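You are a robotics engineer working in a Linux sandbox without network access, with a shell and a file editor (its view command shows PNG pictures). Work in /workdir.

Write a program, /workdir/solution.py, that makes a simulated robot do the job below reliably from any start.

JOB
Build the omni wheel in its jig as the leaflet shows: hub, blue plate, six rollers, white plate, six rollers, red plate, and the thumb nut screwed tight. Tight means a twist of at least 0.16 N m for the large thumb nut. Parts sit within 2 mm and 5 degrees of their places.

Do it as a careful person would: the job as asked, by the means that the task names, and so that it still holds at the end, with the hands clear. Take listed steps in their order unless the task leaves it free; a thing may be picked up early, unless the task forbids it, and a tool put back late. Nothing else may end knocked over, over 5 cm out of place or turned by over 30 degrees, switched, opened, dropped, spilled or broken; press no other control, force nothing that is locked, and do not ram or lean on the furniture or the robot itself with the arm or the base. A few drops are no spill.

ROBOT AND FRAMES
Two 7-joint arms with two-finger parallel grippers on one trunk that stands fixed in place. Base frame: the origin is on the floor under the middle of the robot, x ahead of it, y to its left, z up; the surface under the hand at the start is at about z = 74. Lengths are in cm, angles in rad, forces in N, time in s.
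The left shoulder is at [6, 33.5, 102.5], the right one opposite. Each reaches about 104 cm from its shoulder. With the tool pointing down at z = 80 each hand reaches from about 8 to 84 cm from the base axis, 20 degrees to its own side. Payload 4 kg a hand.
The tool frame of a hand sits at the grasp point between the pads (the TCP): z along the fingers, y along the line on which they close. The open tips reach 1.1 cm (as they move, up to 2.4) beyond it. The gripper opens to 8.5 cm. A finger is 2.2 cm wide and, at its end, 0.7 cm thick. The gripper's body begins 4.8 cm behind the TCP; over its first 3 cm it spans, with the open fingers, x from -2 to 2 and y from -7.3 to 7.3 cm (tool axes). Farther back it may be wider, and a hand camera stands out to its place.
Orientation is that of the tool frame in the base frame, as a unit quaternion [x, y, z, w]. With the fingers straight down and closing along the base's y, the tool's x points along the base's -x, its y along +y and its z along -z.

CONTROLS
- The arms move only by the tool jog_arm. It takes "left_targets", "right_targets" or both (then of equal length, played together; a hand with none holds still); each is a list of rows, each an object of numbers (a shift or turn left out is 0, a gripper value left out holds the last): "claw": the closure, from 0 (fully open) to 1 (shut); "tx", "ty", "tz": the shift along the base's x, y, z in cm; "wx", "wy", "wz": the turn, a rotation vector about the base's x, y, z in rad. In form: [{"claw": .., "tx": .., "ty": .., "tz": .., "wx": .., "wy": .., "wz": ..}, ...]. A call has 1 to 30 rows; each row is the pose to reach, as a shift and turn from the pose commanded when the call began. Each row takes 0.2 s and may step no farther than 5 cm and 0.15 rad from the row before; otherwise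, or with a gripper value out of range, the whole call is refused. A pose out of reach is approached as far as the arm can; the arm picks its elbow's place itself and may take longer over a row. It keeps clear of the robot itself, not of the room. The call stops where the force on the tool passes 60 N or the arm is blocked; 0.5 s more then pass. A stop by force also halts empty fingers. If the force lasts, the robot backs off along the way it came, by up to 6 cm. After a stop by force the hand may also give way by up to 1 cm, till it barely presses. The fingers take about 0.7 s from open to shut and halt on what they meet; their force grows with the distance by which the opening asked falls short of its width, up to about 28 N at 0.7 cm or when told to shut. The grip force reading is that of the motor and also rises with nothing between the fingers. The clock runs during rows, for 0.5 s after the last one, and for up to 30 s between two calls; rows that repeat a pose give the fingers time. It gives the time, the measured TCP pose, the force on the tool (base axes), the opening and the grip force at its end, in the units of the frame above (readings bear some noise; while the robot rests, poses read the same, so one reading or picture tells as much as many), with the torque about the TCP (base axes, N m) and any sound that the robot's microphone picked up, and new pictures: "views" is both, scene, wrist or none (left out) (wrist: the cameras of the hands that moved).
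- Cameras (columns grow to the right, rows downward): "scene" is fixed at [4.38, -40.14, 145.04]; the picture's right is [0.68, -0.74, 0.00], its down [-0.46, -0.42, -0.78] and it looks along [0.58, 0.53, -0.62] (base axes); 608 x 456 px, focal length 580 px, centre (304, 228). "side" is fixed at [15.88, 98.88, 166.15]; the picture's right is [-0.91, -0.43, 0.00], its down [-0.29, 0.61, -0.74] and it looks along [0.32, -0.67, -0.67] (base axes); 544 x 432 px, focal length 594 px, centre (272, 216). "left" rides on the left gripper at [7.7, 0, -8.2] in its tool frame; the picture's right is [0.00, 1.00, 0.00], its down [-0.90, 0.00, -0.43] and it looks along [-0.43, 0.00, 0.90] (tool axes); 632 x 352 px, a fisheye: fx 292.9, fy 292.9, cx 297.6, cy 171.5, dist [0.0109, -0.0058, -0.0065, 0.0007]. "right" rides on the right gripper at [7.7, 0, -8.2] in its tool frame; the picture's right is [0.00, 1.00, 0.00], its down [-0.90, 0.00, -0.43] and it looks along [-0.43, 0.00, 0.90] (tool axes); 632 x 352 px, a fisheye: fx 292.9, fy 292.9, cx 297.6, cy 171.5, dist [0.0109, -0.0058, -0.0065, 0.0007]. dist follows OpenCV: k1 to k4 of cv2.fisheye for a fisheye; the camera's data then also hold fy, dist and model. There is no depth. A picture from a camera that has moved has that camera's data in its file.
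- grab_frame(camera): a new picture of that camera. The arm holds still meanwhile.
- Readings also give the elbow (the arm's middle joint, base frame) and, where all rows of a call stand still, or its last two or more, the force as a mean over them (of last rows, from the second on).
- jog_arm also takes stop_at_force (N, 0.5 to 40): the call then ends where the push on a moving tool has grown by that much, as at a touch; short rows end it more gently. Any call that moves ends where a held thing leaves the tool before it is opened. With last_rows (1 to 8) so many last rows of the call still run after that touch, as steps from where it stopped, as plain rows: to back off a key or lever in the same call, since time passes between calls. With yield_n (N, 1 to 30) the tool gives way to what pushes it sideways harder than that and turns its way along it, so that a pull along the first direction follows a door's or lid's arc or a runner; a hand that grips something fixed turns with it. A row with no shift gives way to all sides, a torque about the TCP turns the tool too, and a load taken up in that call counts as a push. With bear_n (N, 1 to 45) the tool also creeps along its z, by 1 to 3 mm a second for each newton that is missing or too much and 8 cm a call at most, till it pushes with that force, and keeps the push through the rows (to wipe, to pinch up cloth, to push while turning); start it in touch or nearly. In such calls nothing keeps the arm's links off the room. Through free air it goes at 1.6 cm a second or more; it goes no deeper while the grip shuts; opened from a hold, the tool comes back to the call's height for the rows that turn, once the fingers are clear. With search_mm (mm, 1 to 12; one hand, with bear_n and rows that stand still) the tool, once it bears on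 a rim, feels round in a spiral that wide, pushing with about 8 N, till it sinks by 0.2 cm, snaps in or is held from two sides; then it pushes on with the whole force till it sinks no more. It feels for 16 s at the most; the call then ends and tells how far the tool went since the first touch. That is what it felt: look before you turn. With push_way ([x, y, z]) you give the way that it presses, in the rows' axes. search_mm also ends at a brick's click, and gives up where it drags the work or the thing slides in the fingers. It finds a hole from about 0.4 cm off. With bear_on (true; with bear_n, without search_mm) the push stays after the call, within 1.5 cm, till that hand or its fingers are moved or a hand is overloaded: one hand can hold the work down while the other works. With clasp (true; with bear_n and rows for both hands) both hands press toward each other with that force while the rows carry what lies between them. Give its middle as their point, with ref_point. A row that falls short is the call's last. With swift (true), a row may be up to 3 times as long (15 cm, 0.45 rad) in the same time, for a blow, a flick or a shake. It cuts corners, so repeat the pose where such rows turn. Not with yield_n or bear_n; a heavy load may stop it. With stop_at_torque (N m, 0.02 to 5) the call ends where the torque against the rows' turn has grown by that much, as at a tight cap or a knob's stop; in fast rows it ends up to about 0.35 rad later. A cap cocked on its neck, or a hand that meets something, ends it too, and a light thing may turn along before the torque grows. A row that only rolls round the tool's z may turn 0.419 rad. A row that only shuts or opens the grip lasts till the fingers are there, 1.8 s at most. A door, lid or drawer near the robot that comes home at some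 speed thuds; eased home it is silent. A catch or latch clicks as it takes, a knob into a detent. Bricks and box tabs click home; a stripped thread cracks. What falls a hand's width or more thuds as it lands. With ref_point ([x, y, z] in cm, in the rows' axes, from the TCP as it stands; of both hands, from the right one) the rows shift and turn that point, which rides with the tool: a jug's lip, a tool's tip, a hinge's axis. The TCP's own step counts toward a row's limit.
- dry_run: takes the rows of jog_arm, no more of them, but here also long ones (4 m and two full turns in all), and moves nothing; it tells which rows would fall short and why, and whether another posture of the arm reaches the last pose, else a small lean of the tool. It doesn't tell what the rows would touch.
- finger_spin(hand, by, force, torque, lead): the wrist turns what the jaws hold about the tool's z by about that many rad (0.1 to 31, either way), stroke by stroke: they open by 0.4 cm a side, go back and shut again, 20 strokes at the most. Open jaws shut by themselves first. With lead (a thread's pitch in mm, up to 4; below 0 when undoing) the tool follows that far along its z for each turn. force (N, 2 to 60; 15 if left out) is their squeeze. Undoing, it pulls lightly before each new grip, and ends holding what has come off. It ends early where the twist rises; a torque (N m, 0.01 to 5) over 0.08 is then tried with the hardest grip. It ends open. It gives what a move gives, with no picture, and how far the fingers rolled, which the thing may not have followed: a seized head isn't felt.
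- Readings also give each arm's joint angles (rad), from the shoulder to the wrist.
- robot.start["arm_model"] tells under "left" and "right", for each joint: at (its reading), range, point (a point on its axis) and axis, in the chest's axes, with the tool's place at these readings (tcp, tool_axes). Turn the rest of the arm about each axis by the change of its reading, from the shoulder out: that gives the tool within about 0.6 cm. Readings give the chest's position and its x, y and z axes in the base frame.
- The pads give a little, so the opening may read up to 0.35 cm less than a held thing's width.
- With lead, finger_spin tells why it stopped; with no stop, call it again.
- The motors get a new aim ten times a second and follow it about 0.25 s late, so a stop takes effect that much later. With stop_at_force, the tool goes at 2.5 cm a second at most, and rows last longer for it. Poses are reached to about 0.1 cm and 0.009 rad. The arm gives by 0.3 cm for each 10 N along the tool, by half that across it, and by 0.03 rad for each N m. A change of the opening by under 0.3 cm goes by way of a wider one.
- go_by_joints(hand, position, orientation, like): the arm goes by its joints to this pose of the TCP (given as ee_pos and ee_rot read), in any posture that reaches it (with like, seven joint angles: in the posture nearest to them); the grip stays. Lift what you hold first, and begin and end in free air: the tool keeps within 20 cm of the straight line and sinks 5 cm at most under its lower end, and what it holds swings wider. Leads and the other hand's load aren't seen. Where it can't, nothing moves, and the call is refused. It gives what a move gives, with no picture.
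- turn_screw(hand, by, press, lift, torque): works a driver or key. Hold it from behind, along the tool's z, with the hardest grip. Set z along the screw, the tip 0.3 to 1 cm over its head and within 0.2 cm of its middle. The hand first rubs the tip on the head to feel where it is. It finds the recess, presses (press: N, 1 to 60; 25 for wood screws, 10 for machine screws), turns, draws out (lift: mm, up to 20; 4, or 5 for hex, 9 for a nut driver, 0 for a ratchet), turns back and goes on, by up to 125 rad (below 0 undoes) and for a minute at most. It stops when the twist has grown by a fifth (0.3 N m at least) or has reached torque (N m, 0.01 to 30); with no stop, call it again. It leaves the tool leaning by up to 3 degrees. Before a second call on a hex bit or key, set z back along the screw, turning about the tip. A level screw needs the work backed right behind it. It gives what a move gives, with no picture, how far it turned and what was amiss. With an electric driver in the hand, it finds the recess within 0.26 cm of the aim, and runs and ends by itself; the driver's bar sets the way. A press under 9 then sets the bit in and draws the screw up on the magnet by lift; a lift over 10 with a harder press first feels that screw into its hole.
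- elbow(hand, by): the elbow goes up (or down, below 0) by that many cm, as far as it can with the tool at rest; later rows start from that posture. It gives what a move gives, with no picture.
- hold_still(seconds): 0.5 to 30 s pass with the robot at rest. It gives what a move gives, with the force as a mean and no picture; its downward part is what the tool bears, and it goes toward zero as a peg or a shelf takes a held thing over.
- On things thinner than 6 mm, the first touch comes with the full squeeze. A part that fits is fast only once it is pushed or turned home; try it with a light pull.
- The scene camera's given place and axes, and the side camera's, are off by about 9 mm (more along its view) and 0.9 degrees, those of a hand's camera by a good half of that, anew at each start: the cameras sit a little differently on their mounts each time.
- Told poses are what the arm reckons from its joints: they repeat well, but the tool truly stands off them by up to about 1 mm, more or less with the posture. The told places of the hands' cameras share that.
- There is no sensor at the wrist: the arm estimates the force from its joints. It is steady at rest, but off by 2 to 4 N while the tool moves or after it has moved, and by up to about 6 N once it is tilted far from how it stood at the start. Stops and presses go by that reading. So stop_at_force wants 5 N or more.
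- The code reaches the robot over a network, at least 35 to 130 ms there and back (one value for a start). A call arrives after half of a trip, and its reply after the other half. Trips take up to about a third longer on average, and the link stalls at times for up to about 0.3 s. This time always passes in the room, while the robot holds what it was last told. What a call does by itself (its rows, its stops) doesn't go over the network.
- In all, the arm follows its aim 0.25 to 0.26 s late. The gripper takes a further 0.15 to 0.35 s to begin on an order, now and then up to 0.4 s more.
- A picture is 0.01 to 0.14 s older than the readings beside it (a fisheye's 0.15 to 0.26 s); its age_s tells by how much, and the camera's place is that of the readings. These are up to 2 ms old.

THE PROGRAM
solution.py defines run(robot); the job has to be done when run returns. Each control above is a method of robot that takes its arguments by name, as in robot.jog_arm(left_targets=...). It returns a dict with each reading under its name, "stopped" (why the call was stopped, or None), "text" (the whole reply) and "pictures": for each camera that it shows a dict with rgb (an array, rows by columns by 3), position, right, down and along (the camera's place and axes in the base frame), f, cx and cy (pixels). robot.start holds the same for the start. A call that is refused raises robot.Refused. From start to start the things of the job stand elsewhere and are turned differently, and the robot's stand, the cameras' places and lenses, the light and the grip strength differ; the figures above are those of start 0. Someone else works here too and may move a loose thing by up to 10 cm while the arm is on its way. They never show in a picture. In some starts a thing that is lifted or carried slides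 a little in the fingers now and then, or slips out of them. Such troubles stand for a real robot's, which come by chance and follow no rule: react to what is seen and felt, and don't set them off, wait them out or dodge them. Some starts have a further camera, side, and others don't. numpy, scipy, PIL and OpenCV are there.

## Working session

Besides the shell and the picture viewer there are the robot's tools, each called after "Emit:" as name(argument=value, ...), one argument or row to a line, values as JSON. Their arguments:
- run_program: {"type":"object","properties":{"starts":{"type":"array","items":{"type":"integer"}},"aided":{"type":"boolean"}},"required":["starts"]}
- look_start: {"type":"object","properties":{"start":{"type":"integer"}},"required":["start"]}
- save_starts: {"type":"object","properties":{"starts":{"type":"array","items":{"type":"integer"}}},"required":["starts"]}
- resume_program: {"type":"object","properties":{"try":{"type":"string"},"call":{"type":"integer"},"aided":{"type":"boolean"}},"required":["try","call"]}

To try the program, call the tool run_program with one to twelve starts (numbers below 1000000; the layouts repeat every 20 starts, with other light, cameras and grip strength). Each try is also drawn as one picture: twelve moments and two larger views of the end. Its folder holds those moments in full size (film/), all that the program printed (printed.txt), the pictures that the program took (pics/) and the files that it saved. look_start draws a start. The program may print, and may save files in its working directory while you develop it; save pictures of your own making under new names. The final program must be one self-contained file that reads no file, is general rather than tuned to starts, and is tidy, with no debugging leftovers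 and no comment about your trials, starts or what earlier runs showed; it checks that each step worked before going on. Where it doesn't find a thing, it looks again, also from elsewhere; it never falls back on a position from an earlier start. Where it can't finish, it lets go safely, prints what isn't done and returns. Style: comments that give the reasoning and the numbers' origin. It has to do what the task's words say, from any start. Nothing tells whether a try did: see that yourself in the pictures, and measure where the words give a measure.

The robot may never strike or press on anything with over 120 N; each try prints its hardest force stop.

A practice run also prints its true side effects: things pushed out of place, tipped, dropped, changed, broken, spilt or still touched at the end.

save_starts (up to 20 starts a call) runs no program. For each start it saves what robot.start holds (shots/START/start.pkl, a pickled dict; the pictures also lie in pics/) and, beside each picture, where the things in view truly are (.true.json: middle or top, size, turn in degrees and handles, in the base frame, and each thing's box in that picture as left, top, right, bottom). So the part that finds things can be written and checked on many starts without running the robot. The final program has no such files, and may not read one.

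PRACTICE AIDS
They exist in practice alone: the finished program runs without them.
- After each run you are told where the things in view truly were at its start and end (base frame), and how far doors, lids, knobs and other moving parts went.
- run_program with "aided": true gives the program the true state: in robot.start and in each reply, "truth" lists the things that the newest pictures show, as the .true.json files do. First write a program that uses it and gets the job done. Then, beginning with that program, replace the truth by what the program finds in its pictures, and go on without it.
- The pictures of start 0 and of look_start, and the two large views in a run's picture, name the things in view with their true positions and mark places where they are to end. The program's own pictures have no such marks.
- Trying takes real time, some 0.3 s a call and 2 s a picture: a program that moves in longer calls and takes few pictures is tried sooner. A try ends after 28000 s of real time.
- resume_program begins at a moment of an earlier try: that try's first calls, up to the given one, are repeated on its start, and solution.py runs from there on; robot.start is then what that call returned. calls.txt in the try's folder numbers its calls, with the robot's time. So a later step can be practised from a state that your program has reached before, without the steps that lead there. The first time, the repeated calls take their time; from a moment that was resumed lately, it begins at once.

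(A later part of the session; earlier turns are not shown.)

View /workdir/runs/028_start136/film.png

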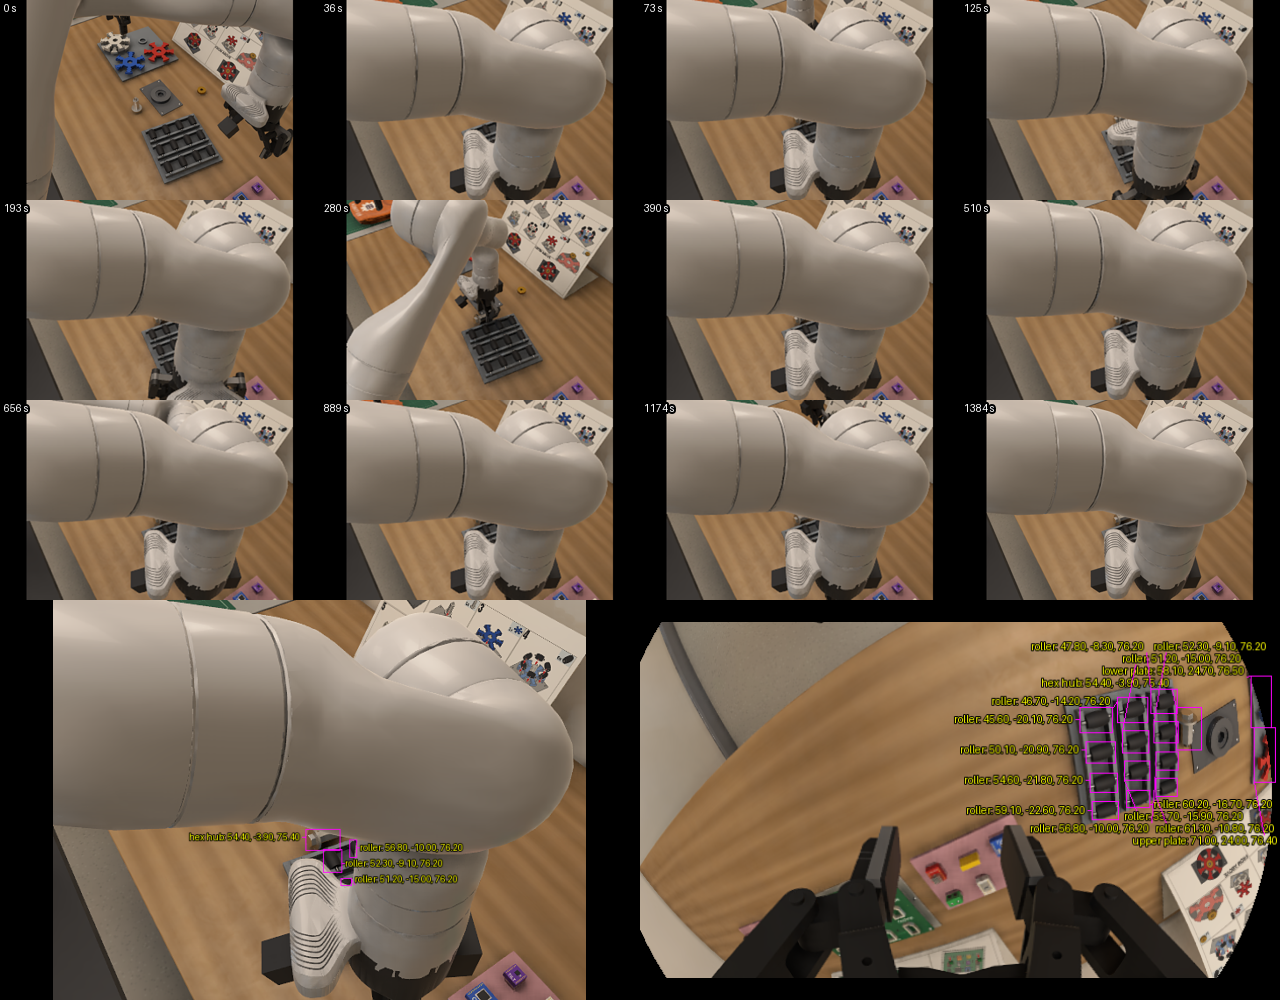

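```bash
cd /workdir && cat src/10_geom.py src/20_shapes.py src/55_handling.py
```

```text
# ------------------------------------------------------------------ poses

UP = np.array([0.0, 0.0, 1.0])
SIXTH = np.pi / 3


def pose(place=(0, 0, 0), turn=(0, 0, 0)):
    """A 4 x 4 pose from a place and a rotation vector."""
    T = np.eye(4)
    T[:3, :3] = cv2.Rodrigues(np.array(turn, float))[0]
    T[:3, 3] = place
    return T


def level(x, y, z, yaw=0.0):
    return pose((x, y, z), (0, 0, yaw))


def spin(yaw):
    return level(0, 0, 0, yaw)


def pitch(angle):
    return pose(turn=(0, angle, 0))


def roll(angle):
    return pose(turn=(angle, 0, 0))


def rise(z):
    return level(0, 0, z)


def apply(T, points):
    return np.asarray(points, float) @ T[:3, :3].T + T[:3, 3]


def heading(vector):
    return np.arctan2(vector[1], vector[0])


def yaw_of(T):
    return heading(T[:3, 0])


def tilt_of(T):
    return np.arccos(np.clip(T[2, 2], -1, 1))


def levelled(T):
    return level(*T[:3, 3], yaw_of(T))


def turn_of(T):
    return Rotation.from_matrix(T[:3, :3]).as_rotvec()


def wrap(angle, period=2 * np.pi):
    return (angle + period / 2) % period - period / 2


def unit(v):
    return v / (norm(v, axis=-1, keepdims=True) + 1e-12)


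def apart(A, B):
    """Distance of two poses in the table's plane."""
    return norm(A[:2, 3] - B[:2, 3])


def swing(a, b):
    """The shortest turn that takes direction a into b, as a rotation vector."""
    axis = np.cross(a, b)
    return unit(axis) * np.arctan2(norm(axis), np.dot(a, b))


# ----------------------------------------------------------------- shapes
# A shape gives its edges as seen from an eye (rows of point and tangent), tells
# which points P lie within a margin of it, and has the size of a ball around it.
# The dimensions come from calibrated close-up pictures of the things.

BACKWARD = (1, 1, 1, -1, -1, -1)


def line(a, b, count, trim=0.12):
    """Samples along an edge, short of its corners, where the blur bends it."""
    a, b = np.array(a, float), np.array(b, float)
    along = unit(b - a)
    points = np.linspace(a + trim * along, b - trim * along, count)
    return np.c_[points, np.tile(along, (count, 1))]


def arc(radius, z, count, first=0.0, span=2 * np.pi):
    a = first + span * (np.arange(count) + 0.5) / count
    return np.c_[radius * np.cos(a), radius * np.sin(a), 0 * a + z, -np.sin(a), np.cos(a), 0 * a]


def moved(T, edges):
    return np.c_[apply(T, edges[:, :3]), edges[:, 3:] @ T[:3, :3].T]


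def sixfold(edges, first=0.0):
    return np.vstack([moved(spin(first + k * SIXTH), edges) for k in range(6)])


def outline(corners, z, spacing):
    return np.vstack([line((*a, z), (*b, z), max(2, int(norm(np.subtract(a, b)) / spacing)))
                      for a, b in zip(corners, corners[1:])])


def rectangle(a, b, z, spacing=0.5):
    return outline([(a, -b), (a, b), (-a, b), (-a, -b), (a, -b)], z, spacing)


def hexagon(flat, z, first=0.0):
    side = flat * np.tan(SIXTH / 2)
    return sixfold(line((flat, -side, z), (flat, side, z), 6), first)


def faces_eye(edges, eye):
    """For a level outline run anticlockwise: does the wall under it face the eye?"""
    return np.sum((eye - edges[:, :3]) * np.cross(edges[:, 3:], UP), axis=1) > 0


def near_side(edges, eye):
    return edges[faces_eye(edges, eye)]


def far_side(edges, eye):
    return edges[~faces_eye(edges, eye)]


def crisp(edges, eye, depth):
    """Leave out edges whose wall shows as a sliver of 0.4 to 4 px (at 293 px to
    the radian): its upper and lower edge blur into one that lies between them."""
    sight = eye - edges[:, :3]
    across = unit(np.cross(sight, edges[:, 3:]))
    wall = 293 * depth * abs(across[:, 2]) / norm(sight, axis=1)
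    return edges[~faces_eye(edges, eye) | (wall < 0.4) | (wall > 4)]


def sector(P, first=0.0):
    """Coordinates of points along and across the nearest of six directions."""
    a = wrap(np.arctan2(P[..., 1], P[..., 0]) - first, SIXTH)
    r = np.hypot(P[..., 0], P[..., 1])
    return r * np.cos(a), r * abs(np.sin(a))


def between(values, low, high, margin):
    return (values > low - margin) & (values < high + margin)


def in_disc(P, radius, low, high, margin):
    return (np.hypot(P[..., 0], P[..., 1]) < radius + margin) & between(P[..., 2], low, high, margin)


def in_box(P, a, b, low, high, margin):
    return (abs(P[..., 0]) < a + margin) & (abs(P[..., 1]) < b + margin) & between(P[..., 2], low, high, margin)


def lattice(xs, ys, zs):
    return np.stack(np.meshgrid(xs, ys, zs), axis=-1).reshape(-1, 3)


@cache
def body(shape):
    """Points strewn evenly throughout a shape."""
    points = np.random.default_rng(0).uniform(-shape.size, shape.size, (100000, 3))
    return points[shape.holds(points, 0.05)][:400]


def middle_of(shape, place):
    return apply(place, body(shape).mean(axis=0))


def lowest(shape, place):
    return apply(place, body(shape))[:, 2].min()


class Fingers:
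    """Both fingers at one opening, in the tool's frame."""
    HALF, THICK, LONG = 1.096, 0.66, 3.75
    size = 12.0

    def __init__(self, width):
        self.face = width / 2 + 0.012
        self.tip = self.reach(width)

    @staticmethod
    def reach(width):
        """How far the tips stand beyond the TCP: they swing on links of 5.715 cm."""
        return 2.38 - 5.715 + np.sqrt(5.715 ** 2 - (width / 2 - 0.572) ** 2)

    def silhouette(self, grow=0.0):
        """The part of the pads' outline that stands dark against the room."""
        x, z, edges = self.HALF + grow, self.tip + grow, []
        for y in (self.face, -self.face):
            out = np.sign(y)
            edges += [line((-x, y, z), (x, y, z), 8, 0.4),
                      line((-x, y, z), (-x, y, z - self.LONG), 14, 0.5),
                      line((x - 0.073, y, z - 0.229), (x - 0.073, y + out * self.THICK, z - 0.229), 5)]
        return np.vstack(edges)

    def edges(self, eye):
        x, z, edges = self.HALF, self.tip, [self.silhouette()]
        for side in (1, -1):
            inner, outer = side * (self.face + 0.146), side * (self.face + self.THICK)
            edges += [line((x, y, z), (x, y, z - self.LONG), 14, 0.4) for y in (inner, outer)]
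            edges.append(line((x, inner, z - self.LONG), (x, outer, z - self.LONG), 4))
        return np.vstack(edges)

    def holds(self, P, margin):
        x, out, back = abs(P[..., 0]), abs(P[..., 1]) - self.face, self.tip - P[..., 2]
        pad = (x < self.HALF + margin) & between(out, 0, self.THICK, margin) & between(back, 0.2, self.LONG, margin)
        rib = (x < 0.8 + margin) & between(out, 0.5, 1.5, margin) & between(back, 0.7, 5, margin)
        links = (x < 2 + margin) & between(out, 0.1, 4, margin) & between(back, 4.2, 11, margin)
        return pad | rib | links

    def envelope(self):
        """Points on what may bump: pads, ribs, links, palm, camera, the box opposite it, wrist."""
        sides = np.array([[1], [-1]])
        return np.vstack([
            lattice((-self.HALF, 0, self.HALF), sides * (self.face + np.array([0, self.THICK])),
                    self.tip - np.array([0, 0.7, 1.5, 2.5, 3.7])),
            *(lattice((-0.7, 0, 0.7), sides * (self.face + out), self.tip - back)
              for out, back in ((1.0, 1.5), (1.2, 2.0), (1.4, 2.5), (1.4, 4.0))),
            lattice((-1.5, 1.5), sides * (self.face + np.array([1, 3])), self.tip - np.array([5.2, 7])),
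            lattice((-2, 0, 2), (-3, -1, 1, 3), -4.8),
            lattice((6.5, 8.4, 10.3), (-2, 0, 2), (-7.7, -10, -12)),
            lattice((-3.5, -6), (-2, 0, 2), (-8, -12)),
            lattice(8.5, (-4.5, 0, 4.5), (-14, -17)),
            *(arc(4.5, z, 8)[:, :3] for z in (-9, -14, -20, -26, -32))])


class Plate:
    """A plate: the origin is the middle of its top, x points at a roller's pocket.

    Each pocket narrows inward to a notch for a finger. hole is the angle from a
    pocket to a flat of the hexagonal hole. The white plate has a second star
    under the first, turned by half a pocket."""
    RIM, NOTCH, NOTCH_HALF, STEP, POCKET_HALF, HOLE = 6.05, 2.755, 1.15, 3.975, 1.68, 0.965
    AXLE, SLOT_HALF, SLOT_END = 5.16, 0.24, 2.28
    size = 7.0

    def __init__(self, thick, star, hole, slots):
        self.thick, self.star, self.hole = thick, star, hole
        w, inner, outer = self.POCKET_HALF, self.AXLE - self.SLOT_HALF, self.AXLE + self.SLOT_HALF
        side = [(self.NOTCH, self.NOTCH_HALF), (self.STEP, self.NOTCH_HALF), (self.STEP, w)]
        if slots:
            side += [(inner, w), (inner, self.SLOT_END), (outer, self.SLOT_END), (outer, w)]
        else:
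            side.append((np.sqrt(self.RIM ** 2 - w ** 2), w))
        pocket = outline([(x, -y) for x, y in side[::-1]] + side, 0, 0.22)
        gap = np.arcsin(w / self.RIM) + 0.03
        self.top = np.vstack([sixfold(np.vstack([pocket, arc(self.RIM, 0, 10, gap, SIXTH - 2 * gap)])),
                              hexagon(self.HOLE, 0, hole) * BACKWARD])

    def edges(self, eye):
        return crisp(self.top, eye, 0.9)

    def holds(self, P, margin):
        along, across = sector(P, np.where(P[..., 2] < -self.star, SIXTH / 2, 0) if self.star < self.thick else 0)
        cut = (((along > self.NOTCH + margin) & (across < self.NOTCH_HALF - margin))
               | ((along > self.STEP + margin) & (across < self.POCKET_HALF - margin))
               | (sector(P, self.hole)[0] < self.HOLE - margin))
        return in_disc(P, self.RIM, -self.thick, 0, margin) & ~cut


class Hub:
    """The hub: the origin is the middle of its foot, x is normal to a flat."""
    FLAT, FLANGE, STUB, SEAT, SHOULDER, STUD, TOP = 0.91, 1.8, 1.0, 1.4, 5.6, 0.45, 6.4
    LYING = np.radians(100)   # its tilt when it rests on flange and shoulder
    size = 7.0

    def edges(self, eye):
        corner = (self.FLAT, self.FLAT * np.tan(SIXTH / 2))
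        edges = [arc(self.FLANGE, self.SEAT, 56), hexagon(self.FLAT, self.SHOULDER), arc(self.STUD, self.TOP, 14),
                 sixfold(line((*corner, self.SEAT), (*corner, self.SHOULDER), 12, 0.25))]
        if unit(eye)[2] < 0.7:
            edges += [arc(self.FLANGE, self.STUB, 40), hexagon(self.FLAT, 0),
                      sixfold(line((*corner, 0), (*corner, self.STUB), 3))]
        return np.vstack(edges)

    def holds(self, P, margin):
        shaft = (sector(P)[0] < self.FLAT + margin) & between(P[..., 2], 0, self.SHOULDER, margin)
        flange = in_disc(P, self.FLANGE, self.STUB, self.SEAT, margin)
        return shaft | flange | in_disc(P, self.STUD, 0, self.TOP, margin)


class Nut:
    """The thumb nut, a knurled disc on a collar: the origin is the middle of its top."""
    RIM, BORE, DISC, COLLAR, HIGH = 1.565, 0.5, 0.9, 0.9, 1.3
    size = 2.5

    def edges(self, eye):
        if eye[2] < -self.DISC:
            return np.vstack([arc(self.RIM, -self.DISC, 48), arc(self.COLLAR, -self.HIGH, 28),
                              arc(self.BORE, -self.HIGH, 20), near_side(arc(self.RIM, 0, 32), eye)])
        return np.vstack([arc(self.RIM, 0, 48), arc(self.BORE, 0, 20), near_side(arc(self.RIM, -self.DISC, 32), eye)])

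    def holds(self, P, margin):
        return in_disc(P, self.RIM, -self.DISC, 0, margin) | in_disc(P, self.COLLAR, -self.HIGH, 0, margin)


class Roller:
    """A roller, a barrel on a pin: the origin is its middle, x its axis."""
    BELLY, END, HALF, PIN, PIN_END = 1.085, 0.865, 1.61, 0.2, 2.2
    size = 2.6

    def radius(self, x):
        return self.BELLY - (self.BELLY - self.END) * (x / self.HALF) ** 2

    @staticmethod
    def contour(x, r, slope, eye):
        """Where the lines of sight graze a body turned about x."""
        graze = (r + slope * (eye[0] - x)) / np.hypot(eye[1], eye[2])
        edges = []
        for side in (1, -1):
            a = np.arctan2(eye[2], eye[1]) + side * np.arccos(np.clip(graze, -1, 1))
            along = unit(np.c_[0 * x + 1, slope * np.cos(a), slope * np.sin(a)])
            edges.append(np.c_[x, r * np.cos(a), r * np.sin(a), along])
        return edges

    def edges(self, eye):
        x = np.linspace(-1, 1, 14) * (self.HALF - 0.12)
        edges = self.contour(x, self.radius(x), -2 * (self.BELLY - self.END) * x / self.HALF ** 2, eye)
        for end in (1, -1):
            rim = arc(self.END, end * self.HALF, 28)[:, [2, 0, 1, 5, 3, 4]]
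            # Of an end's rim only the half against the background has contrast.
            toward = unit(rim[:, 1:3]) @ unit(eye[1:])
            edges.append(rim[toward < -0.2] if end * eye[0] > self.HALF else rim[toward > 0.3])
        return np.vstack(edges)

    def holds(self, P, margin):
        x, r = abs(P[..., 0]), np.hypot(P[..., 1], P[..., 2])
        return (((x < self.HALF + margin) & (r < self.radius(x) + margin))
                | ((x < self.PIN_END + margin) & (r < self.PIN + margin)))


class Jig:
    """The jig: the origin is the floor of its socket, level with the base plate's
    top; x runs along the plate and is normal to a flat of the socket."""
    LONG, WIDE, BASE, BOSS, HIGH, RECESS, SOCKET = 7.5, 4.5, 0.4, 3.59, 1.4, 1.97, 0.965
    size = 9.0

    def edges(self, eye):
        return np.vstack([crisp(rectangle(self.LONG, self.WIDE, 0, 0.4), eye, self.BASE),
                          near_side(arc(self.BOSS, self.HIGH, 60), eye),
                          far_side(arc(self.RECESS, self.HIGH, 40), eye), hexagon(self.SOCKET, Hub.STUB)])

    def holds(self, P, margin):
        hollow = in_disc(P, self.RECESS, Hub.STUB, 9, -margin) | (sector(P)[0] < self.SOCKET - margin)
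        return (in_box(P, self.LONG, self.WIDE, -self.BASE, 0, margin)
                | (in_disc(P, self.BOSS, 0, self.HIGH, margin) & ~hollow))


class Tray:
    """The board under the plates: the origin is the middle of its top."""
    LONG, WIDE, THICK = 12.95, 12.45, 1.0
    size = 19.0

    def edges(self, eye):
        return rectangle(self.LONG, self.WIDE, 0)

    def holds(self, P, margin):
        return in_box(P, self.LONG, self.WIDE, -self.THICK, 0, margin)


class Rack:
    """The rollers' rack: the origin is amid the rollers, x runs along their axes."""
    HALF, HIGH, FLOOR, RAIL_TOP, RAIL_END, RAIL = 9.5, 2.25, -1.35, 0.2, 8.5, (1.7, 2.4)
    ROWS, PITCH = (-6.0, 0.0, 6.0), 4.6
    size = 14.0

    def __init__(self):
        self.slots = [level(x, k * self.PITCH, 0) for x in self.ROWS for k in (-1.5, -0.5, 0.5, 1.5)]
        inner, outer = self.RAIL
        rail = np.vstack([line((outer, -2, self.RAIL_TOP), (outer, 2, self.RAIL_TOP), 6),
                          line((inner, 2, self.RAIL_TOP), (inner, -2, self.RAIL_TOP), 6)])
        self.rails = np.vstack([moved(level(x, k * self.PITCH, 0, turn), rail)
                                for x in self.ROWS for k in (-1, 0, 1) for turn in (0, np.pi)])

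    def edges(self, eye):
        return np.vstack([crisp(rectangle(self.HALF, self.HALF, self.FLOOR), eye, 0.9), crisp(self.rails, eye, 1.5)])

    def holds(self, P, margin):
        rail = between(abs(wrap(P[..., 0], self.ROWS[2])), *self.RAIL, margin)
        return (in_box(P, self.HALF, self.HALF, -self.HIGH, self.FLOOR, margin)
                | (rail & in_box(P, self.HALF - 1, self.RAIL_END, self.FLOOR, self.RAIL_TOP, margin)))


class Leaflet:
    """The leaflet and its prop: the origin is the middle of its foot, x points behind it."""
    HALF, HIGH, DEEP, SLOPE = 21.0, 26.0, 19.0, np.tan(np.radians(30))
    size = 38.0

    def edges(self, eye):
        return np.vstack([line((0, self.HALF, 0), (0, -self.HALF, 0), 60)]
                         + [line((0, y, 0), (12 * self.SLOPE, y, 12), 20) for y in (self.HALF, -self.HALF)])

    def holds(self, P, margin):
        front = P[..., 2] * self.SLOPE
        return between(P[..., 0], front, self.DEEP, margin) & in_box(P, self.DEEP, self.HALF, 0, self.HIGH, margin)


HUB, NUT, ROLLER, JIG, TRAY, RACK, LEAFLET = Hub(), Nut(), Roller(), Jig(), Tray(), Rack(), Leaflet()
BLUE = Plate(thick=1.0, star=1.0, hole=0.0, slots=True)
WHITE = Plate(thick=2.4, star=1.5, hole=SIXTH / 2, slots=True)
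RED = Plate(thick=0.9, star=0.9, hole=SIXTH / 2, slots=False)


# -------------------------------------------------- how parts are handled

@dataclass
class Handling:
    width: float        # between the pads
    room: float         # how much wider the fingers open on the way to the part
    pinch: np.ndarray   # the pinched spot in the part's frame, with y across the pads
    depths: tuple       # how far the tips may pass that spot, the best first
    twins: list         # turns that leave the part as it is
    leans: tuple        # of the tool about the line on which it closes
    seat_lean: float    # the most that the tool may lean when it puts the part in
    height: float       # of the part's origin over that of its base in the wheel
    lead: float         # how far over its seat the part meets the first rim
    rests: tuple        # tilts at which it may be set down, the best first


def turns(count):
    return [spin(2 * np.pi * k / count) for k in range(count)]


def either_way(*values):
    return (0, *(side * value for value in values for side in (1, -1)))


def plate_handling(plate, height):
    """Plates are held in two opposite notches, with the tips just short of the underside."""
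    return Handling(width=2 * Plate.NOTCH, room=2.9, pinch=spin(np.pi / 2),
                    depths=(plate.star - 0.12, plate.star - 0.4),
                    twins=turns(6), leans=either_way(0.05, 0.1, 0.2), seat_lean=0.2,
                    height=height, lead=HUB.SHOULDER + plate.thick - height, rests=(0,))


HANDLING = {
    HUB: Handling(width=1.9, room=2.7, pinch=level(0, 0, 3.5, np.pi / 2), depths=(0.9,),
                  twins=turns(6), leans=either_way(0.1, 0.2, 0.35, 0.5), seat_lean=0.4,
                  height=0.1, lead=0.9, rests=(0, HUB.LYING)),
    BLUE: plate_handling(BLUE, HUB.SEAT + BLUE.thick),
    WHITE: plate_handling(WHITE, HUB.SEAT + BLUE.thick + WHITE.thick),
    RED: plate_handling(RED, HUB.SEAT + BLUE.thick + WHITE.thick + RED.thick),
    # A roller is held by the very tips, so that it enters its pocket ahead of the fingers.
    ROLLER: Handling(width=2.15, room=1.25, pinch=rise(0), depths=(0.5, 0.25, 0.0, -0.2),
                     twins=[end @ roll(angle) for angle in either_way(0.1, 0.2, 0.35, 0.5) for end in turns(2)],
                     leans=either_way(0.1, 0.2, 0.4, 0.7, 1.0), seat_lean=0.3,
                     height=-0.3, lead=1.15, rests=(0, 0.6)),
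    # The nut rights itself from 0.6 rad; from upside down it takes two grips, with a rest on its rim.
    NUT: Handling(width=3.15, room=2.05, pinch=rise(-NUT.DISC / 2), depths=(0.45, 0.2, 0.0),
                  twins=turns(12), leans=either_way(*np.arange(0.1, 0.75, 0.1)), seat_lean=0.08,
                  height=HUB.TOP - HUB.SHOULDER + NUT.HIGH, lead=0.0, rests=(0, 0.6, np.pi / 2)),
}
# How far a fit may take a part from where it is expected, along and about its own
# axes; 0.001 marks a turn that can't be seen or can't happen. A loose part is free,
# a held one is lined up by the pads, a seated one has only the play of its seat.
PLATES = dict.fromkeys((BLUE, WHITE, RED), LOOSE)
FREE = {**PLATES, HUB: (0.5, 0.5, 0.5, 0.05, 0.05, 0.3),
        ROLLER: (0.5, 0.5, 0.6, 0.001, 0.1, 0.2), NUT: (0.5, 0.5, 0.6, 0.15, 0.15, 0.001)}
HELD = {**PLATES, HUB: (0.2, 0.2, 0.2, 0.01, 0.01, 0.001),
        ROLLER: (0.4, 0.03, 0.12, 0.001, 0.02, 0.01), NUT: (0.2, 0.2, 0.2, 0.02, 0.02, 0.001)}
SEATED = {**PLATES, HUB: (0.1, 0.1, 0.3, 0.02, 0.02, 0.01),
          ROLLER: (0.05, 0.2, 0.05, 0.001, 0.02, 0.05), NUT: FREE[NUT]}


def end_on(part, hold):
    """Is it a roller that is held by the ends of its pin?"""
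    return part.shape is ROLLER and abs(hold[1, 0]) > 0.7


def widths(part, hold):
    """The fingers' opening on a part that they hold so, and on the way to it."""
    how = HANDLING[part.shape]
    width = 2 * ROLLER.PIN_END if end_on(part, hold) else how.width
    return width, width + how.room


def ways_to_hold(part):
    """Each way is a price, the part's pose in the tool's frame and the tool poses that take it so."""
    how, place, tilt = HANDLING[part.shape], part.place, tilt_of(part.place)
    toppled = part.shape in (HUB, NUT) and tilt > 0.9
    ways = list(product(enumerate(how.depths), [0], how.leans, [how.pinch]))
    if toppled:
        # From above, with the pads' middle or corner. The turn that rights the part
        # is shared between the lean at the grip and that at the release.
        ways += product(enumerate((0.45, 0.2, 0.0)), either_way(0.8), either_way(0.25, 0.5, 0.7, 0.87),
                        [how.pinch @ pitch(tilt) @ end for end in turns(2)])
    if toppled or part.shape is NUT:
        place = place @ spin(heading(place[2]) - yaw_of(how.pinch))   # the first twin then closes level
    if part.shape is ROLLER:
        # One that has no room at its middle is taken near an end, or by its pin's ends.
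        ways += product(enumerate(how.depths[:3]), [0], how.leans, [level(x, 0, 0) for x in (0.9, -0.9, 1.9, -1.9)])
        ways += product(enumerate(how.depths[:2]), [0], [0], [spin(np.pi / 2)])
    for (rank, depth), aside, lean, pinch in ways:
        tips = Fingers.reach(widths(part, inv(pinch))[0])
        grip = pinch @ pitch(lean) @ level(aside, 0, tips - depth) @ DOWN
        yield 2 * rank + 4 * abs(aside) + 6 * abs(pinch[0, 3]), inv(grip), [place @ twin @ grip for twin in how.twins]
```

```bash
cd /workdir && cat src/30_vision.py src/40_find.py my/dev.py
```

```text
# --------------------------------------------------------------- pictures

# The hand camera's told pose in the tool's frame.
TOLD_MOUNT = pose((7.68, 0, -8.24), (0, 0, np.pi / 2)) @ roll(-0.4446)
# Edges are sorted by their direction into this many classes.
SLANTS = 12


def sample(image, pixels, how=cv2.INTER_LINEAR):
    pixels = pixels.astype(np.float32)
    return cv2.remap(image, pixels[..., 0], pixels[..., 1], how, borderMode=cv2.BORDER_REPLICATE)


class View:
    """A picture of a hand's camera. It is placed by the reading of the tool's pose
    rather than by the camera's told place, since that reading also steers the arm."""

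    def __init__(self, picture, tool, mount, width):
        self.tool, self.mount, self.fingers = tool, mount, Fingers(width)
        self.rgb = cv2.GaussianBlur(np.asarray(picture["rgb"], np.float32), (0, 0), 0.6)
        self.focal, self.dist = picture["f"], picture["dist"]
        # The told centre counts from the picture's corner, OpenCV from a pixel's middle.
        self.centre = np.array([picture["cx"], picture["cy"]]) - 0.5

    @property
    def camera(self):
        return self.tool @ self.mount

    @cached_property
    def finger_mask(self):
        points = np.mgrid[-2:2.1:0.25, -9:9:0.25, -9:3:0.25].reshape(3, -1).T
        pixels = self.pixels(apply(inv(self.mount), points[self.fingers.holds(points, 0.1)]))
        mask = np.zeros(self.rgb.shape[:2], np.uint8)
        mask[tuple(pixels[self.shows(pixels, 0)].astype(int).T[::-1])] = 255
        return cv2.dilate(mask, np.ones((13, 13)))

    @cached_property
    def edge_distances(self):
        """For each of some slants, how far each pixel is from an edge that runs so."""
        dx, dy = (cv2.Sobel(self.rgb, -1, *order) for order in ((1, 0), (0, 1)))
        # A Sobel response of 45 is a slope of 6 levels a pixel, twice what the grain makes.
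        edges = cv2.Canny(dx.astype(np.int16), dy.astype(np.int16), 25, 45, L2gradient=True) > self.finger_mask
        slant = np.arctan2(-2 * np.sum(dx * dy, axis=2), np.sum(dy * dy - dx * dx, axis=2)) / 2
        return np.array([cv2.distanceTransform(np.uint8(~(edges & (abs(wrap(slant - a, np.pi)) < 0.3))), cv2.DIST_L2, 3)
                         for a in np.arange(SLANTS) * np.pi / SLANTS])

    def pixels(self, points):
        """Fisheye projection of points given in the camera's frame."""
        r = np.hypot(points[..., 0], points[..., 1]) + 1e-9
        angle = np.arctan2(r, points[..., 2])
        bent = angle * np.polyval([*self.dist[::-1], 1], np.minimum(angle, 1.3) ** 2)
        return self.focal * points[..., :2] * (bent / r)[..., None] + self.centre

    def project(self, points):
        return self.pixels(apply(inv(self.camera), points))

    def shows(self, pixels, border=4):
        """Are the pixels in the picture and in the lens's circle of 1.08 rad?"""
        rows, columns = self.rgb.shape[:2]
        return (between(pixels[..., 0], 0, columns - 1, -border) & between(pixels[..., 1], 0, rows - 1, -border)
                & (norm(pixels - self.centre, axis=-1) < 1.08 * self.focal - border))

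    def find_edges(self, edges, reach):
        """For model edges (camera frame), the strongest near step of colour
        across each: whether there is one, its pixel and the edge's normal."""
        pixels = self.pixels(edges[:, :3])
        along = unit(self.pixels(edges[:, :3] + 0.01 * edges[:, 3:]) - pixels)
        normal = np.c_[along[:, 1], -along[:, 0]]
        offsets = np.arange(-reach - 1, reach + 1.01, 0.5)
        scan = pixels[:, None] + offsets[:, None] * normal[:, None]
        before, middle, after = (sample(self.rgb, scan + k * along[:, None], cv2.INTER_CUBIC) for k in (-1, 0, 1))
        profile = (before + middle + after) / 3
        step = norm(profile[:, 2:] - profile[:, :-2], axis=2)
        askew = norm(after - before, axis=2)[:, 2:-2] / 2
        low, peak, high = step[:, :-2], step[:, 1:-1], step[:, 2:]
        # The grain makes steps of up to 3 levels; an edge over 30 degrees askew is another one.
        strength = np.where((peak > low) & (peak >= high) & (peak > 3.5) & (askew < 0.6 * peak), peak, 0)
        best = np.argmax(strength * np.exp(-0.5 * (offsets[2:-2] / reach) ** 2), axis=1)
        at = np.arange(len(best)), best
        # The top of a parabola through three samples places the edge between them.
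        curvature = np.minimum(low[at] - 2 * peak[at] + high[at], -1e-6)
        offset = offsets[2:-2][best] + 0.25 * (low[at] - high[at]) / curvature
        return strength[at] > 0, pixels + offset[:, None] * normal, normal


def hidden(points, eye, shape, margin):
    """Which points does the shape hide from the eye? All in the shape's frame. A margin
    below zero is for the shape's own points, next to which the sight is probed finely."""
    sight = unit(eye - points)
    nearest = -np.sum(points * sight, axis=1)
    close = norm(points + np.maximum(nearest, 0)[:, None] * sight, axis=1) < shape.size
    result = np.zeros(len(points), bool)
    if margin < 0:
        steps = np.r_[0.08:2:0.12, 2:9:0.3][None]
    else:
        steps = nearest[close, None] + np.arange(-shape.size, shape.size, 0.3)
        steps = np.clip(steps, 0.25, norm(eye - points[close], axis=1, keepdims=True))
    result[close] = shape.holds(points[close, None] + steps[..., None] * sight[close, None], margin).any(axis=1)
    return result


class Sighting:
    """One shape in one view. where(x) is its pose in the camera's frame for the
    unknowns x of a fit; others are (shape, pose in the room) that may hide it."""

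    def __init__(self, view, shape, where, others=()):
        self.view, self.shape, self.where = view, shape, where
        self.others = [] if shape is view.fingers else [(view.fingers, view.tool), *others]

    def choose_edges(self, x):
        T = self.where(x)
        eye = inv(T)[:3, 3]
        edges = self.shape.edges(eye)
        edges = edges[self.view.shows(self.view.pixels(apply(T, edges[:, :3])))]
        if self.others:
            edges = edges[~hidden(edges[:, :3], eye, self.shape, -0.03)]
        self.in_view = len(edges)
        for shape, place in self.others:
            to_other = inv(place) @ self.view.camera
            edges = edges[~hidden(apply(to_other @ T, edges[:, :3]), to_other[:3, 3], shape, 0.08)]
        self.edges = edges

    def match(self, x, reach):
        self.points, self.pixels, self.normals = np.zeros((0, 3)), np.zeros((0, 2)), np.zeros((0, 2))
        if len(self.edges):
            found, pixels, normals = self.view.find_edges(moved(self.where(x), self.edges), reach)
            self.points, self.pixels, self.normals = self.edges[found, :3], pixels[found], normals[found]

    def misfit(self, x):
        return np.sum((self.view.pixels(apply(self.where(x), self.points)) - self.pixels) * self.normals, axis=1)


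def fit(sightings, spread, reaches):
    """Find the unknowns, expected within spread of zero, that lay the model edges
    on those of the pictures. The search narrows through reaches (px). Also gives
    the share of edge samples that are met within 0.8 px."""
    spread = np.asarray(spread, float)
    x = np.zeros(len(spread))

    def misfit(x):
        return np.concatenate([s.misfit(x) for s in sightings])

    for round_, reach in enumerate(reaches):
        for s in sightings:
            if round_ in (0, len(reaches) - 2):
                s.choose_edges(x)
            s.match(x, reach)
        now = misfit(x)
        slopes = np.array([(misfit(x + 1e-4 * e) - now) / 1e-4 for e in np.eye(len(x))]).T
        change = 0 * x
        for _ in range(4):
            # Cauchy weights; an edge is good to about 0.7 px, as neighbours err alike.
            weight = 2 / (1 + ((now + slopes @ change) / (reach / 3)) ** 2)
            change = -np.linalg.solve(slopes.T * weight @ slopes + np.diag(spread ** -2),
                                      slopes.T @ (weight * now) + x / spread ** 2)
        x = x + change
    # A few samples of a thing that is mostly hidden prove nothing.
    due = sum(max(len(s.edges), 0.4 * s.in_view) for s in sightings)
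    return x, np.sum(abs(misfit(x)) < 0.8) / max(20, due)


def calibrate(views):
    """The camera's true pose on the tool, from the fingers at several openings."""
    lights = [np.log(np.clip(cv2.GaussianBlur(view.rgb.max(axis=2), (0, 0), 1.5), 30, 120)) for view in views]
    results = []
    # Try shifts of up to three times the stated error, which is largest along the view.
    for depth in np.arange(-2.4, 2.41, 0.3):
        shifts = np.mgrid[-1.6:1.61:0.1, -1.6:1.61:0.1, 0:1].reshape(3, -1).T + (0, 0, depth)
        score = 0
        for view, light in zip(views, lights):
            for grow in (0.15, -0.15):
                points = apply(inv(TOLD_MOUNT), view.fingers.silhouette(grow)[::2, :3])
                score += np.sign(grow) * sample(light, view.pixels(points - shifts[:, None])).mean(axis=1)
        rough = TOLD_MOUNT @ pose(shifts[np.argmax(score)])
        sightings = [Sighting(view, view.fingers, lambda x: inv(rough @ pose(x[:3], x[3:]))) for view in views]
        x, share = fit(sightings, [0.5] * 3 + [0.006] * 3, (5, 4, 3, 2, 1.5, 1.5))
        results.append((rough @ pose(x[:3], x[3:]), share))
    return max(results, key=itemgetter(1))


# ---------------------------------------------------------- finding things

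# Expected errors of a guess along and about a thing's own axes. 0.004 rad is
# what the calibration leaves of the camera's turn.
STANDING = (0.5, 0.5, 0.1, 0.004, 0.004, 0.2)
LOOSE = (0.5, 0.5, 0.6, 0.08, 0.08, 0.2)
# How far from the model's edges those of the picture are sought, round by round, in px.
WIDE, NARROW = (8, 6, 4, 3, 2, 1.5), (4, 3, 2, 1.5)


def best_views(views, point):
    """The three nearest of the views that show a point."""
    showing = [view for view in views if view.shows(view.project(point), 15)]
    return sorted(showing or views, key=lambda view: norm(view.camera[:3, 3] - point))[:3]


def locate(shape, guess, views, spread, others, reaches):
    """Refine a pose by the edges in some views; gives it and the share of edges met."""
    def sighting(k, view):
        to_camera = inv(view.camera) @ guess
        slack = slice(3 * k + 3, 3 * k + 6)
        return Sighting(view, shape, lambda x: to_camera @ pose(x[:3] + (x[slack] if k else 0), x[3:6]), others)

    # Told poses disagree by about half a millimetre, so later views may shift against the first.
    x, share = fit([sighting(k, view) for k, view in enumerate(views)],
                   [*spread] + [0.05] * 3 * (len(views) - 1), reaches)
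    return guess @ pose(x[:3], x[3:6]), share


def ramp(values, low, high):
    return np.clip((values - low) / (high - low), 0, 1)


def excess(rgb, more, less):
    """How far one colour channel exceeds another, as a share of the channels' sum. Wood
    has 0.05 to 0.12 more red than green, and up to 0.13 more green than blue."""
    return (rgb[..., more] - rgb[..., less]) / (rgb.sum(axis=-1) + 20)


def blueness(rgb):
    return ramp(excess(rgb, 2, 0), 0.12, 0.22)


def redness(rgb):
    return ramp(excess(rgb, 0, 1), 0.2, 0.3)


def greyness(rgb):
    return ramp(excess(rgb, 2, 0), -0.16, -0.04)


def brassiness(rgb):
    """Brass is poorer in blue than wood; where it mirrors the lamp, it glares in a pale yellow."""
    yellow = ramp(excess(rgb, 1, 2) + 0.13 * (rgb[..., 1] > 240), 0.13, 0.23)
    return yellow * between(excess(rgb, 0, 1), 0, 0.18, 0.04)


def steeliness(rgb):
    """Light and without a hue, like steel or the white plate."""
    return ramp(np.ptp(rgb, axis=-1) / (rgb.sum(axis=-1) + 20), 0.16, 0.1) * ramp(rgb.max(axis=-1), 50, 80)


def blackness(rgb):
    return ramp(np.ptp(rgb, axis=-1), 35, 20) * ramp(rgb.max(axis=-1), 120, 90)


def paleness(rgb):
    """Paper, steel and the white plate are far richer in blue than wood and grey plastic."""
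    return np.log(np.clip(rgb[..., 2], 60, 230))


def darkness(rgb):
    return -np.log(np.clip(rgb.max(axis=-1), 50, 130))


COLOURS = {HUB: steeliness, BLUE: blueness, WHITE: steeliness, RED: redness, ROLLER: blackness, NUT: brassiness}


def contrast(place, view):
    """How many times lighter a picture is beside a roller at some place than on its darker flank."""
    across = unit(np.cross(place[:3, 0], (view.camera - place)[:3, 3]))
    lines = apply(place, lattice(np.linspace(-1.2, 1.2, 7), 0, 0)) + np.outer((0.6, -0.6, 1.7, -1.7), across)[:, None]
    light = np.median(sample(view.rgb, view.project(lines)).max(axis=2), axis=1)
    return light[2:].max() / (light[:2].min() + 1)


class Pattern:
    """How a resting thing looks from above: level outlines, run anticlockwise,
    with more of some colour at gap inside them than outside. rests are the
    poses that look like this, spread is how well a match tells them."""

    def __init__(self, rests, colour, outlines, gap, period, spread):
        self.rests, self.colour, self.spread = rests, colour, spread
        edges = np.vstack(outlines)
        out = gap * np.cross(edges[:, 3:], UP)
        self.probes = np.vstack([edges[:, :3] - out, edges[:, :3] + out])
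        self.weights = np.repeat([1, -1], len(edges)) / len(edges)
        # From one yaw to the next the farthest probe moves by one gap.
        self.yaws = np.arange(0, period, gap / norm(edges[:, :2], axis=1).max()) if period else [0.0]


def flat_pattern(z, colour, edges, gap, period, spread=STANDING):
    rest = rise(TABLE + z)
    return [Pattern([rest], colour, [moved(rest, edges)], gap, period, spread)]


PATTERNS = {
    JIG: flat_pattern(JIG.BASE, greyness, rectangle(JIG.LONG, JIG.WIDE, 0), 0.6, np.pi),
    TRAY: flat_pattern(TRAY.THICK, greyness, rectangle(TRAY.LONG, TRAY.WIDE, 0), 0.8, np.pi),
    # The rack is square; only its rails tell which way it is turned.
    RACK: [Pattern([level(0, 0, TABLE + RACK.HIGH, yaw) for yaw in (0, np.pi / 2)], greyness,
                   [rectangle(RACK.HALF, RACK.HALF, TABLE + RACK.HIGH + RACK.FLOOR)], 0.6, np.pi / 2, STANDING)],
    LEAFLET: flat_pattern(0, paleness, outline([(4, 21), (0, 21), (0, -21), (4, -21)], 0, 0.5), 1.0, 2 * np.pi),
    # The tray's stands hold the plates 2 cm over the table.
    BLUE: flat_pattern(2 + BLUE.thick, blueness, RED.top, 0.3, SIXTH, LOOSE),
    WHITE: flat_pattern(2 + WHITE.thick, paleness, RED.top, 0.3, SIXTH, LOOSE),
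    RED: flat_pattern(2 + RED.thick, redness, RED.top, 0.3, SIXTH, LOOSE),
    # The nut lies flat or leans on an edge. Upside down is tried first, since that adds only the collar's edge.
    NUT: [Pattern([rise(TABLE + 0.7) @ pitch(np.pi), rise(TABLE + 2)]
                  + [level(0, 0, TABLE + 1.6, k * SIXTH) @ pitch(0.6) @ rise(0.4) for k in range(6)],
                  brassiness, [arc(NUT.RIM, TABLE + 1.6, 36), arc(NUT.BORE, TABLE + 1.6, 8) * BACKWARD],
                  0.4, 0, (0.5, 0.5, 0.6, 0.15, 0.15, 0.001))],
    # The hub stands or lies.
    HUB: [Pattern([level(0, 0, TABLE + 0.2, k * SIXTH / 3) for k in range(3)], paleness,
                  [arc(HUB.FLANGE, TABLE + 1.6, 36), arc(HUB.FLAT, TABLE + 5.8, 18)],
                  0.4, 0, (0.5, 0.5, 0.4, 0.02, 0.02, 0.3)),
          Pattern([spin(end) @ level(-2.8, 0, TABLE + 2.2) @ pitch(HUB.LYING) @ spin(turn)
                   for end in (0, np.pi) for turn in (0, SIXTH / 2)], paleness,
                  [rectangle(2.8, HUB.FLAT, TABLE + 2, 0.3)], 0.5, np.pi, (0.5, 0.5, 0.5, 0.15, 0.08, 0.3))],
    ROLLER: flat_pattern(1.6, darkness, rectangle(ROLLER.HALF, 1.0, 0, 0.3), 0.45, np.pi,
                         (0.5, 0.5, 0.8, 0.001, 0.1, 0.3)),
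}
CELL = 0.2   # of a map of the table; the survey's pictures have 1 to 2 mm a pixel


def mosaic(views, colour, xs, ys, z):
    """A map of a colour at one height; each spot is taken mainly from the nearest view."""
    grid = np.stack(np.meshgrid(xs, ys, [z], indexing="ij"), axis=-1)[:, :, 0]
    total, weights = 0, 1e-12
    for view in views:
        pixels = view.project(grid)
        seen = view.shows(pixels) & (sample(view.finger_mask, pixels) == 0)
        weight = seen * (30 / norm(grid - view.camera[:3, 3], axis=-1)) ** 10
        total, weights = total + weight * sample(colour(view.rgb), pixels), weights + weight
    return (total / weights).astype(np.float32), (weights > 1e-9).astype(np.float32)


def scan(pattern, views, area, lift=0.0):
    """The level poses in an area (x from, x to, y from, y to) that match a pattern, the best first."""
    half = int(norm(pattern.probes[:, :2], axis=1).max() / CELL) + 2
    xs, ys = (np.arange(low - half * CELL, high + half * CELL, CELL) for low, high in (area[:2], area[2:]))
    layers = []
    for z in np.unique(pattern.probes[:, 2]):
        plan, seen = mosaic(views, pattern.colour, xs, ys, z + lift)
        # Unseen spots get the colour of their surroundings, so that they make no edges.
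        around = cv2.blur(plan * seen, (41, 41)) + 1e-4 * plan.sum() / (seen.sum() + 1)
        layers.append((z, np.where(seen > 0, plan, around / (cv2.blur(seen, (41, 41)) + 1e-4))))
    best, best_yaw = np.full((len(xs), len(ys)), -np.inf, np.float32), np.zeros((len(xs), len(ys)))
    for yaw in pattern.yaws:
        cells = np.round(apply(spin(yaw), pattern.probes)[:, :2] / CELL).astype(int) + half
        score = 0
        for z, plan in layers:
            kernel, here = np.zeros((2 * half + 1,) * 2, np.float32), pattern.probes[:, 2] == z
            np.add.at(kernel, tuple(cells[here].T), pattern.weights[here])
            score = score + cv2.filter2D(plan, -1, kernel)
        score = cv2.GaussianBlur(score, (0, 0), 1.0)
        best_yaw[score > best] = yaw
        best = np.maximum(best, score)
    # The wood's grain scores under 0.06.
    peaks = np.argwhere(((best == cv2.dilate(best, np.ones((11, 11)))) & (best > 0.06))[half:-half, half:-half]) + half
    peaks = sorted(map(tuple, peaks), key=lambda cell: -best[cell])
    return [(best[i, j], level(xs[i], ys[j], lift, best_yaw[i, j])) for i, j in peaks]


@cache
def aspects(shape):
    """Directions all round a part, and 48 of the edge samples that show from each."""
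    directions, samples = unit(np.random.default_rng(0).normal(size=(300, 3))), []
    for eye in 25 * directions:
        edges = shape.edges(eye)
        edges = edges[~hidden(edges[:, :3], eye, shape, -0.03)]
        samples.append(edges[np.linspace(0, len(edges) - 1, 48).astype(int)])
    return directions, np.array(samples)


def likeness(shape, poses, view, blur):
    """For many poses at once, how near the shape's edges lie to like edges of a view; blur is in px."""
    poses = inv(view.camera) @ poses
    to_camera, places = poses[:, :3, :3].transpose(0, 2, 1), poses[:, None, :3, 3]
    directions, samples = aspects(shape)
    edges = samples[np.argmin(np.sum(to_camera * places, axis=2) @ directions.T, axis=1)]
    pixels, ahead = (view.pixels((edges[..., :3] + k * edges[..., 3:]) @ to_camera + places) for k in (0, 0.01))
    slants = np.round(heading((ahead - pixels).T).T / np.pi * SLANTS).astype(int) % SLANTS
    shown = view.shows(pixels)
    columns, rows = np.moveaxis(np.round(pixels).astype(int), -1, 0) * shown
    return np.mean(shown * np.exp(-view.edge_distances[slants, rows, columns] / blur), axis=1)


def slides(shape, hold, view):
    """The likeliest of the poses to which a held part can slide and turn without leaving the pads."""
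    changes = lattice(np.arange(-2, 2.1, 0.2), np.arange(-1, 3.5, 0.2), np.arange(-1, 1.05, 0.1))
    poses = view.tool @ np.array([pitch(turn) @ level(x, 0, z) for x, z, turn in changes]) @ hold
    return poses[np.argsort(-likeness(shape, poses, view, 3))[:16]]


def tumble(shape, guess, views, taken):
    """Poses near a guess, turned in any way, that suit the views' edges, the best first.
    The best of many random poses climb by ever smaller random steps. They are kept out
    of other things, which taken(points) tells."""
    chance = np.random.default_rng(0)
    middle, inner = body(shape).mean(axis=0), body(shape)[:30]
    steps = np.arange(-shape.size - 2, shape.size + 2, 0.3)
    corner = apply(guess, middle) + steps[0]
    solid = taken(apply(guess, middle) + lattice(steps, steps, steps)).reshape([len(steps)] * 3)

    def scores(poses, blur):
        points = inner @ poses[:, :3, :3].transpose(0, 2, 1) + poses[:, None, :3, 3]
        x, y, z = np.clip(np.round((points - corner) / 0.3), 0, len(steps) - 1).astype(int).T
        return np.mean([likeness(shape, poses, view, blur) for view in views], axis=0) - solid[y, x, z].mean(axis=0)

    def shaken(poses, count, turn, shift):
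        change = np.tile(np.eye(4), (len(poses) * count, 1, 1))
        change[:, :3, :3] = Rotation.from_rotvec(chance.normal(0, turn, (len(change), 3))).as_matrix()
        change[:, :3, 3] = chance.normal(middle, shift, (len(change), 3))
        change[::count] = pose(middle)
        return np.repeat(poses, count, axis=0) @ change @ pose(-middle)

    # A plate is too flat to come to rest steeply.
    poses = shaken([guess], 12000, 0.17 if isinstance(shape, Plate) else 2, 1.0)
    best = np.argsort(-scores(poses, 4))[:80]
    for size in np.geomspace(0.35, 0.03, 18):
        poses = shaken(poses[best], 12, size / norm(inner - middle, axis=1).mean(), size)
        score = scores(poses, 1 + 8 * size)
        best = np.argmax(score.reshape(-1, 12), axis=1) + np.arange(0, len(score), 12)
    return poses[best[np.argsort(-score[best])]]



# ---- development only
import pickle, time
np.set_printoptions(suppress=True, precision=2, linewidth=200)
LOG=open('log.txt','w'); SHOTS=[]; NCALL=[0]; TRUTH={}; JOB=[]; NOW=[0]
def log(*a):
    _print(f'[{NCALL[0]}]',*[f'{x:.2f}' if isinstance(x,(float,np.floating)) else x for x in a],file=LOG,flush=True)
import builtins; _print=builtins.print
def print(*a): log('!!',*a)
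def V3(v,f='.2f'): return '('+','.join(format(x,f) for x in v)+')'
def P(T): return f'{V3(T[:3,3])} y{np.degrees(yaw_of(T)):.1f} t{np.degrees(tilt_of(T)):.1f}' if T is not None else None
def D(T): return f'{V3(10*T[:3,3],".1f")}mm{V3(np.degrees(turn_of(T)),".1f")}'
class Spy:
    def __init__(s,r): s.r=r; s.start=r.start; s.Refused=r.Refused
    def __getattr__(s,n):
        f=getattr(s.r,n)
        def g(**k):
            NCALL[0]+=1; r=f(**k); NOW[0]=r.get('time_s',NOW[0])
            if 'truth' in r: TRUTH['now']=r['truth']
            keys=('time_s','left_','right_','chest','left joints allow','right joints allow')
            t=' '.join(l for l in r['text'].split('\n') if not l.startswith(keys)).split('; the commanded')[0].replace('the force on the tool changed by as much as was asked','FORCE')
            if n!='grab_frame' and t.strip(): log('   >',n,t[:300])
            return r
        return g
def look(self):
    pic=self.robot.grab_frame(camera=self.side)["pictures"][self.side]; v=View(pic,self.tool,self.mount,self.width); v.n=NCALL[0]
    SHOTS.append(dict(n=NCALL[0],cam=self.side,pic=pic,tool=self.tool,width=self.width,mount=self.mount,truth=TRUTH.get('now'),hold=self.hold,load=self.load and self.load.name,
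       things=[(t.name,t.place,t.lost,t.racked,t.seated) for t in JOB[0].bench.things]))
    return v
Hand.look=look
NAMES={'hub':'hex hub','blu':'lower plate','whi':'middle plate','red':'upper plate','rol':'roller'}
def terr(t,T=None):
    T=t.place if T is None else T
    c=[q for q in TRUTH.get('now') or [] if q['name']==NAMES.get(t.name[:3])]
    if not c or T is None: return ''
    m=apply(T,(0,0,3.2 if t.shape is HUB else -getattr(t.shape,'thick',0)/2)); q=min(c,key=lambda q:norm(m-q['centre']))
    return f"err{V3(10*(m-q['centre']),'.0f')} tt{q['tilt']}"
def hook(cls,name,after=None,before=None):
    f=getattr(cls,name,None)
    if f is None: return
    def g(self,*a,**k):
        b=before(self,*a,**k) if before else None
        r=f(self,*a,**k)
        if after: after(self,r,b,*a,**k)
        return r
    setattr(cls,name,g)
LAST={}
hook(Job,'__init__',lambda s,*a:JOB.append(s))
hook(Job,'step',before=lambda s:log('==',s.undone()[:1],f'{NOW[0]:.0f}s'))
hook(Job,'survey',lambda s,*a:log('survey',[round(h.mount_share,2) for h in s.hands]))
hook(Bench,'measure',lambda s,r,b,t,*a,**k:LAST.__setitem__(t,r))
hook(Bench,'update',lambda s,r,b,t,p,sh,*a:LAST.__setitem__(t,(p,sh)))
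for _n in ('spot','spot_fallen'): hook(Bench,_n,lambda s,r,b,t,*a,n=_n:log(n,t.name,r[1]>MET,float(r[1]),P(r[0]),terr(t,r[0])))
hook(Bench,'refine',lambda s,r,b,t,v:log('refine',t.name,LAST[t][1],P(LAST[t][0]),terr(t)))
hook(Job,'sight',lambda s,r,*a:log('grip',s.hand.side,f'lean{np.degrees(tilt_of(r[0]@DOWN)):.0f} roll{s.hand.roll(r[0]):.1f} hold{V3(r[1][:3,3])}'))
hook(Hand,'pinch',lambda s,*a:log('width',s.width))
SET=[]
hook(Hand,'read',lambda s,*a,**k:SET.append((s.tool,s.aim)))
def _s0(s,g,*a): SET.clear(); SET.append((s.tool,s.aim))
hook(Hand,'settle',lambda s,r,b,g,*a:log('settle',*[V3(10*(T-g)[:3,3],'.1f')+'a'+V3(10*(A-g)[:3,3],'.1f') for T,A in SET]),_s0)
hook(Job,'look_at_load',lambda s,r,b:log('held',LAST[s.hand.load][1],V3(10*(s.hand.hold-b)[:3,3],'.1f'),V3(np.degrees(turn_of(s.hand.hold@inv(b))),'.1f'),terr(s.hand.load),'base',LAST[s.bench.base_of(s.hand.load)][1]),lambda s:s.hand.hold)
hook(Job,'insert',lambda s,r,b,g:log('insert',r,V3(10*(s.hand.tool-g)[:3,3],'.1f'),f'lean{np.degrees(tilt_of(g@DOWN)):.0f}'))
def _chk(s,r,b,t):
    seat=min((q@w for q in s.seats(t) for w in turns(2 if t.shape is ROLLER else 12)),key=lambda T:norm(T-LAST[t][0]))
    log('check',t.name,r,LAST[t][1],D(inv(seat)@LAST[t][0]),terr(t,seat),f'twist{np.degrees(s.twist()):.1f}')
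hook(Bench,'in_seat',_chk)
hook(Job,'set_aside',lambda s,*a:log('aside',P(s.hand.tool@DOWN)))
def undo(j):
    h=j.hand; j.travel(j.nut_grip()@rise(-HOVER),3.95); j.grasp(j.bench.nut,j.nut_grip(),3.15); M=[]
    for k in range(30):
        r=h.read(h.robot.jog_arm(**{h.side+'_targets':[dict(wz=.03)]})); M.append(r[h.side+'_moment'][2])
    M=np.reshape(M,(-1,3)).mean(1); log('undo',M[-2:].mean()-M)
    h.read(h.robot.finger_spin(hand=h.side,by=3,lead=1.5,torque=.22)); h.unwind(); j.straighten(); j.withdraw()
_run=run
def run(robot):
    t=time.process_time()
    try:
        _run(Spy(robot))
        pass
    finally:
        pickle.dump(SHOTS,open('shots.pkl','wb')); log('cpu',time.process_time()-t,'pics',len(SHOTS))
```

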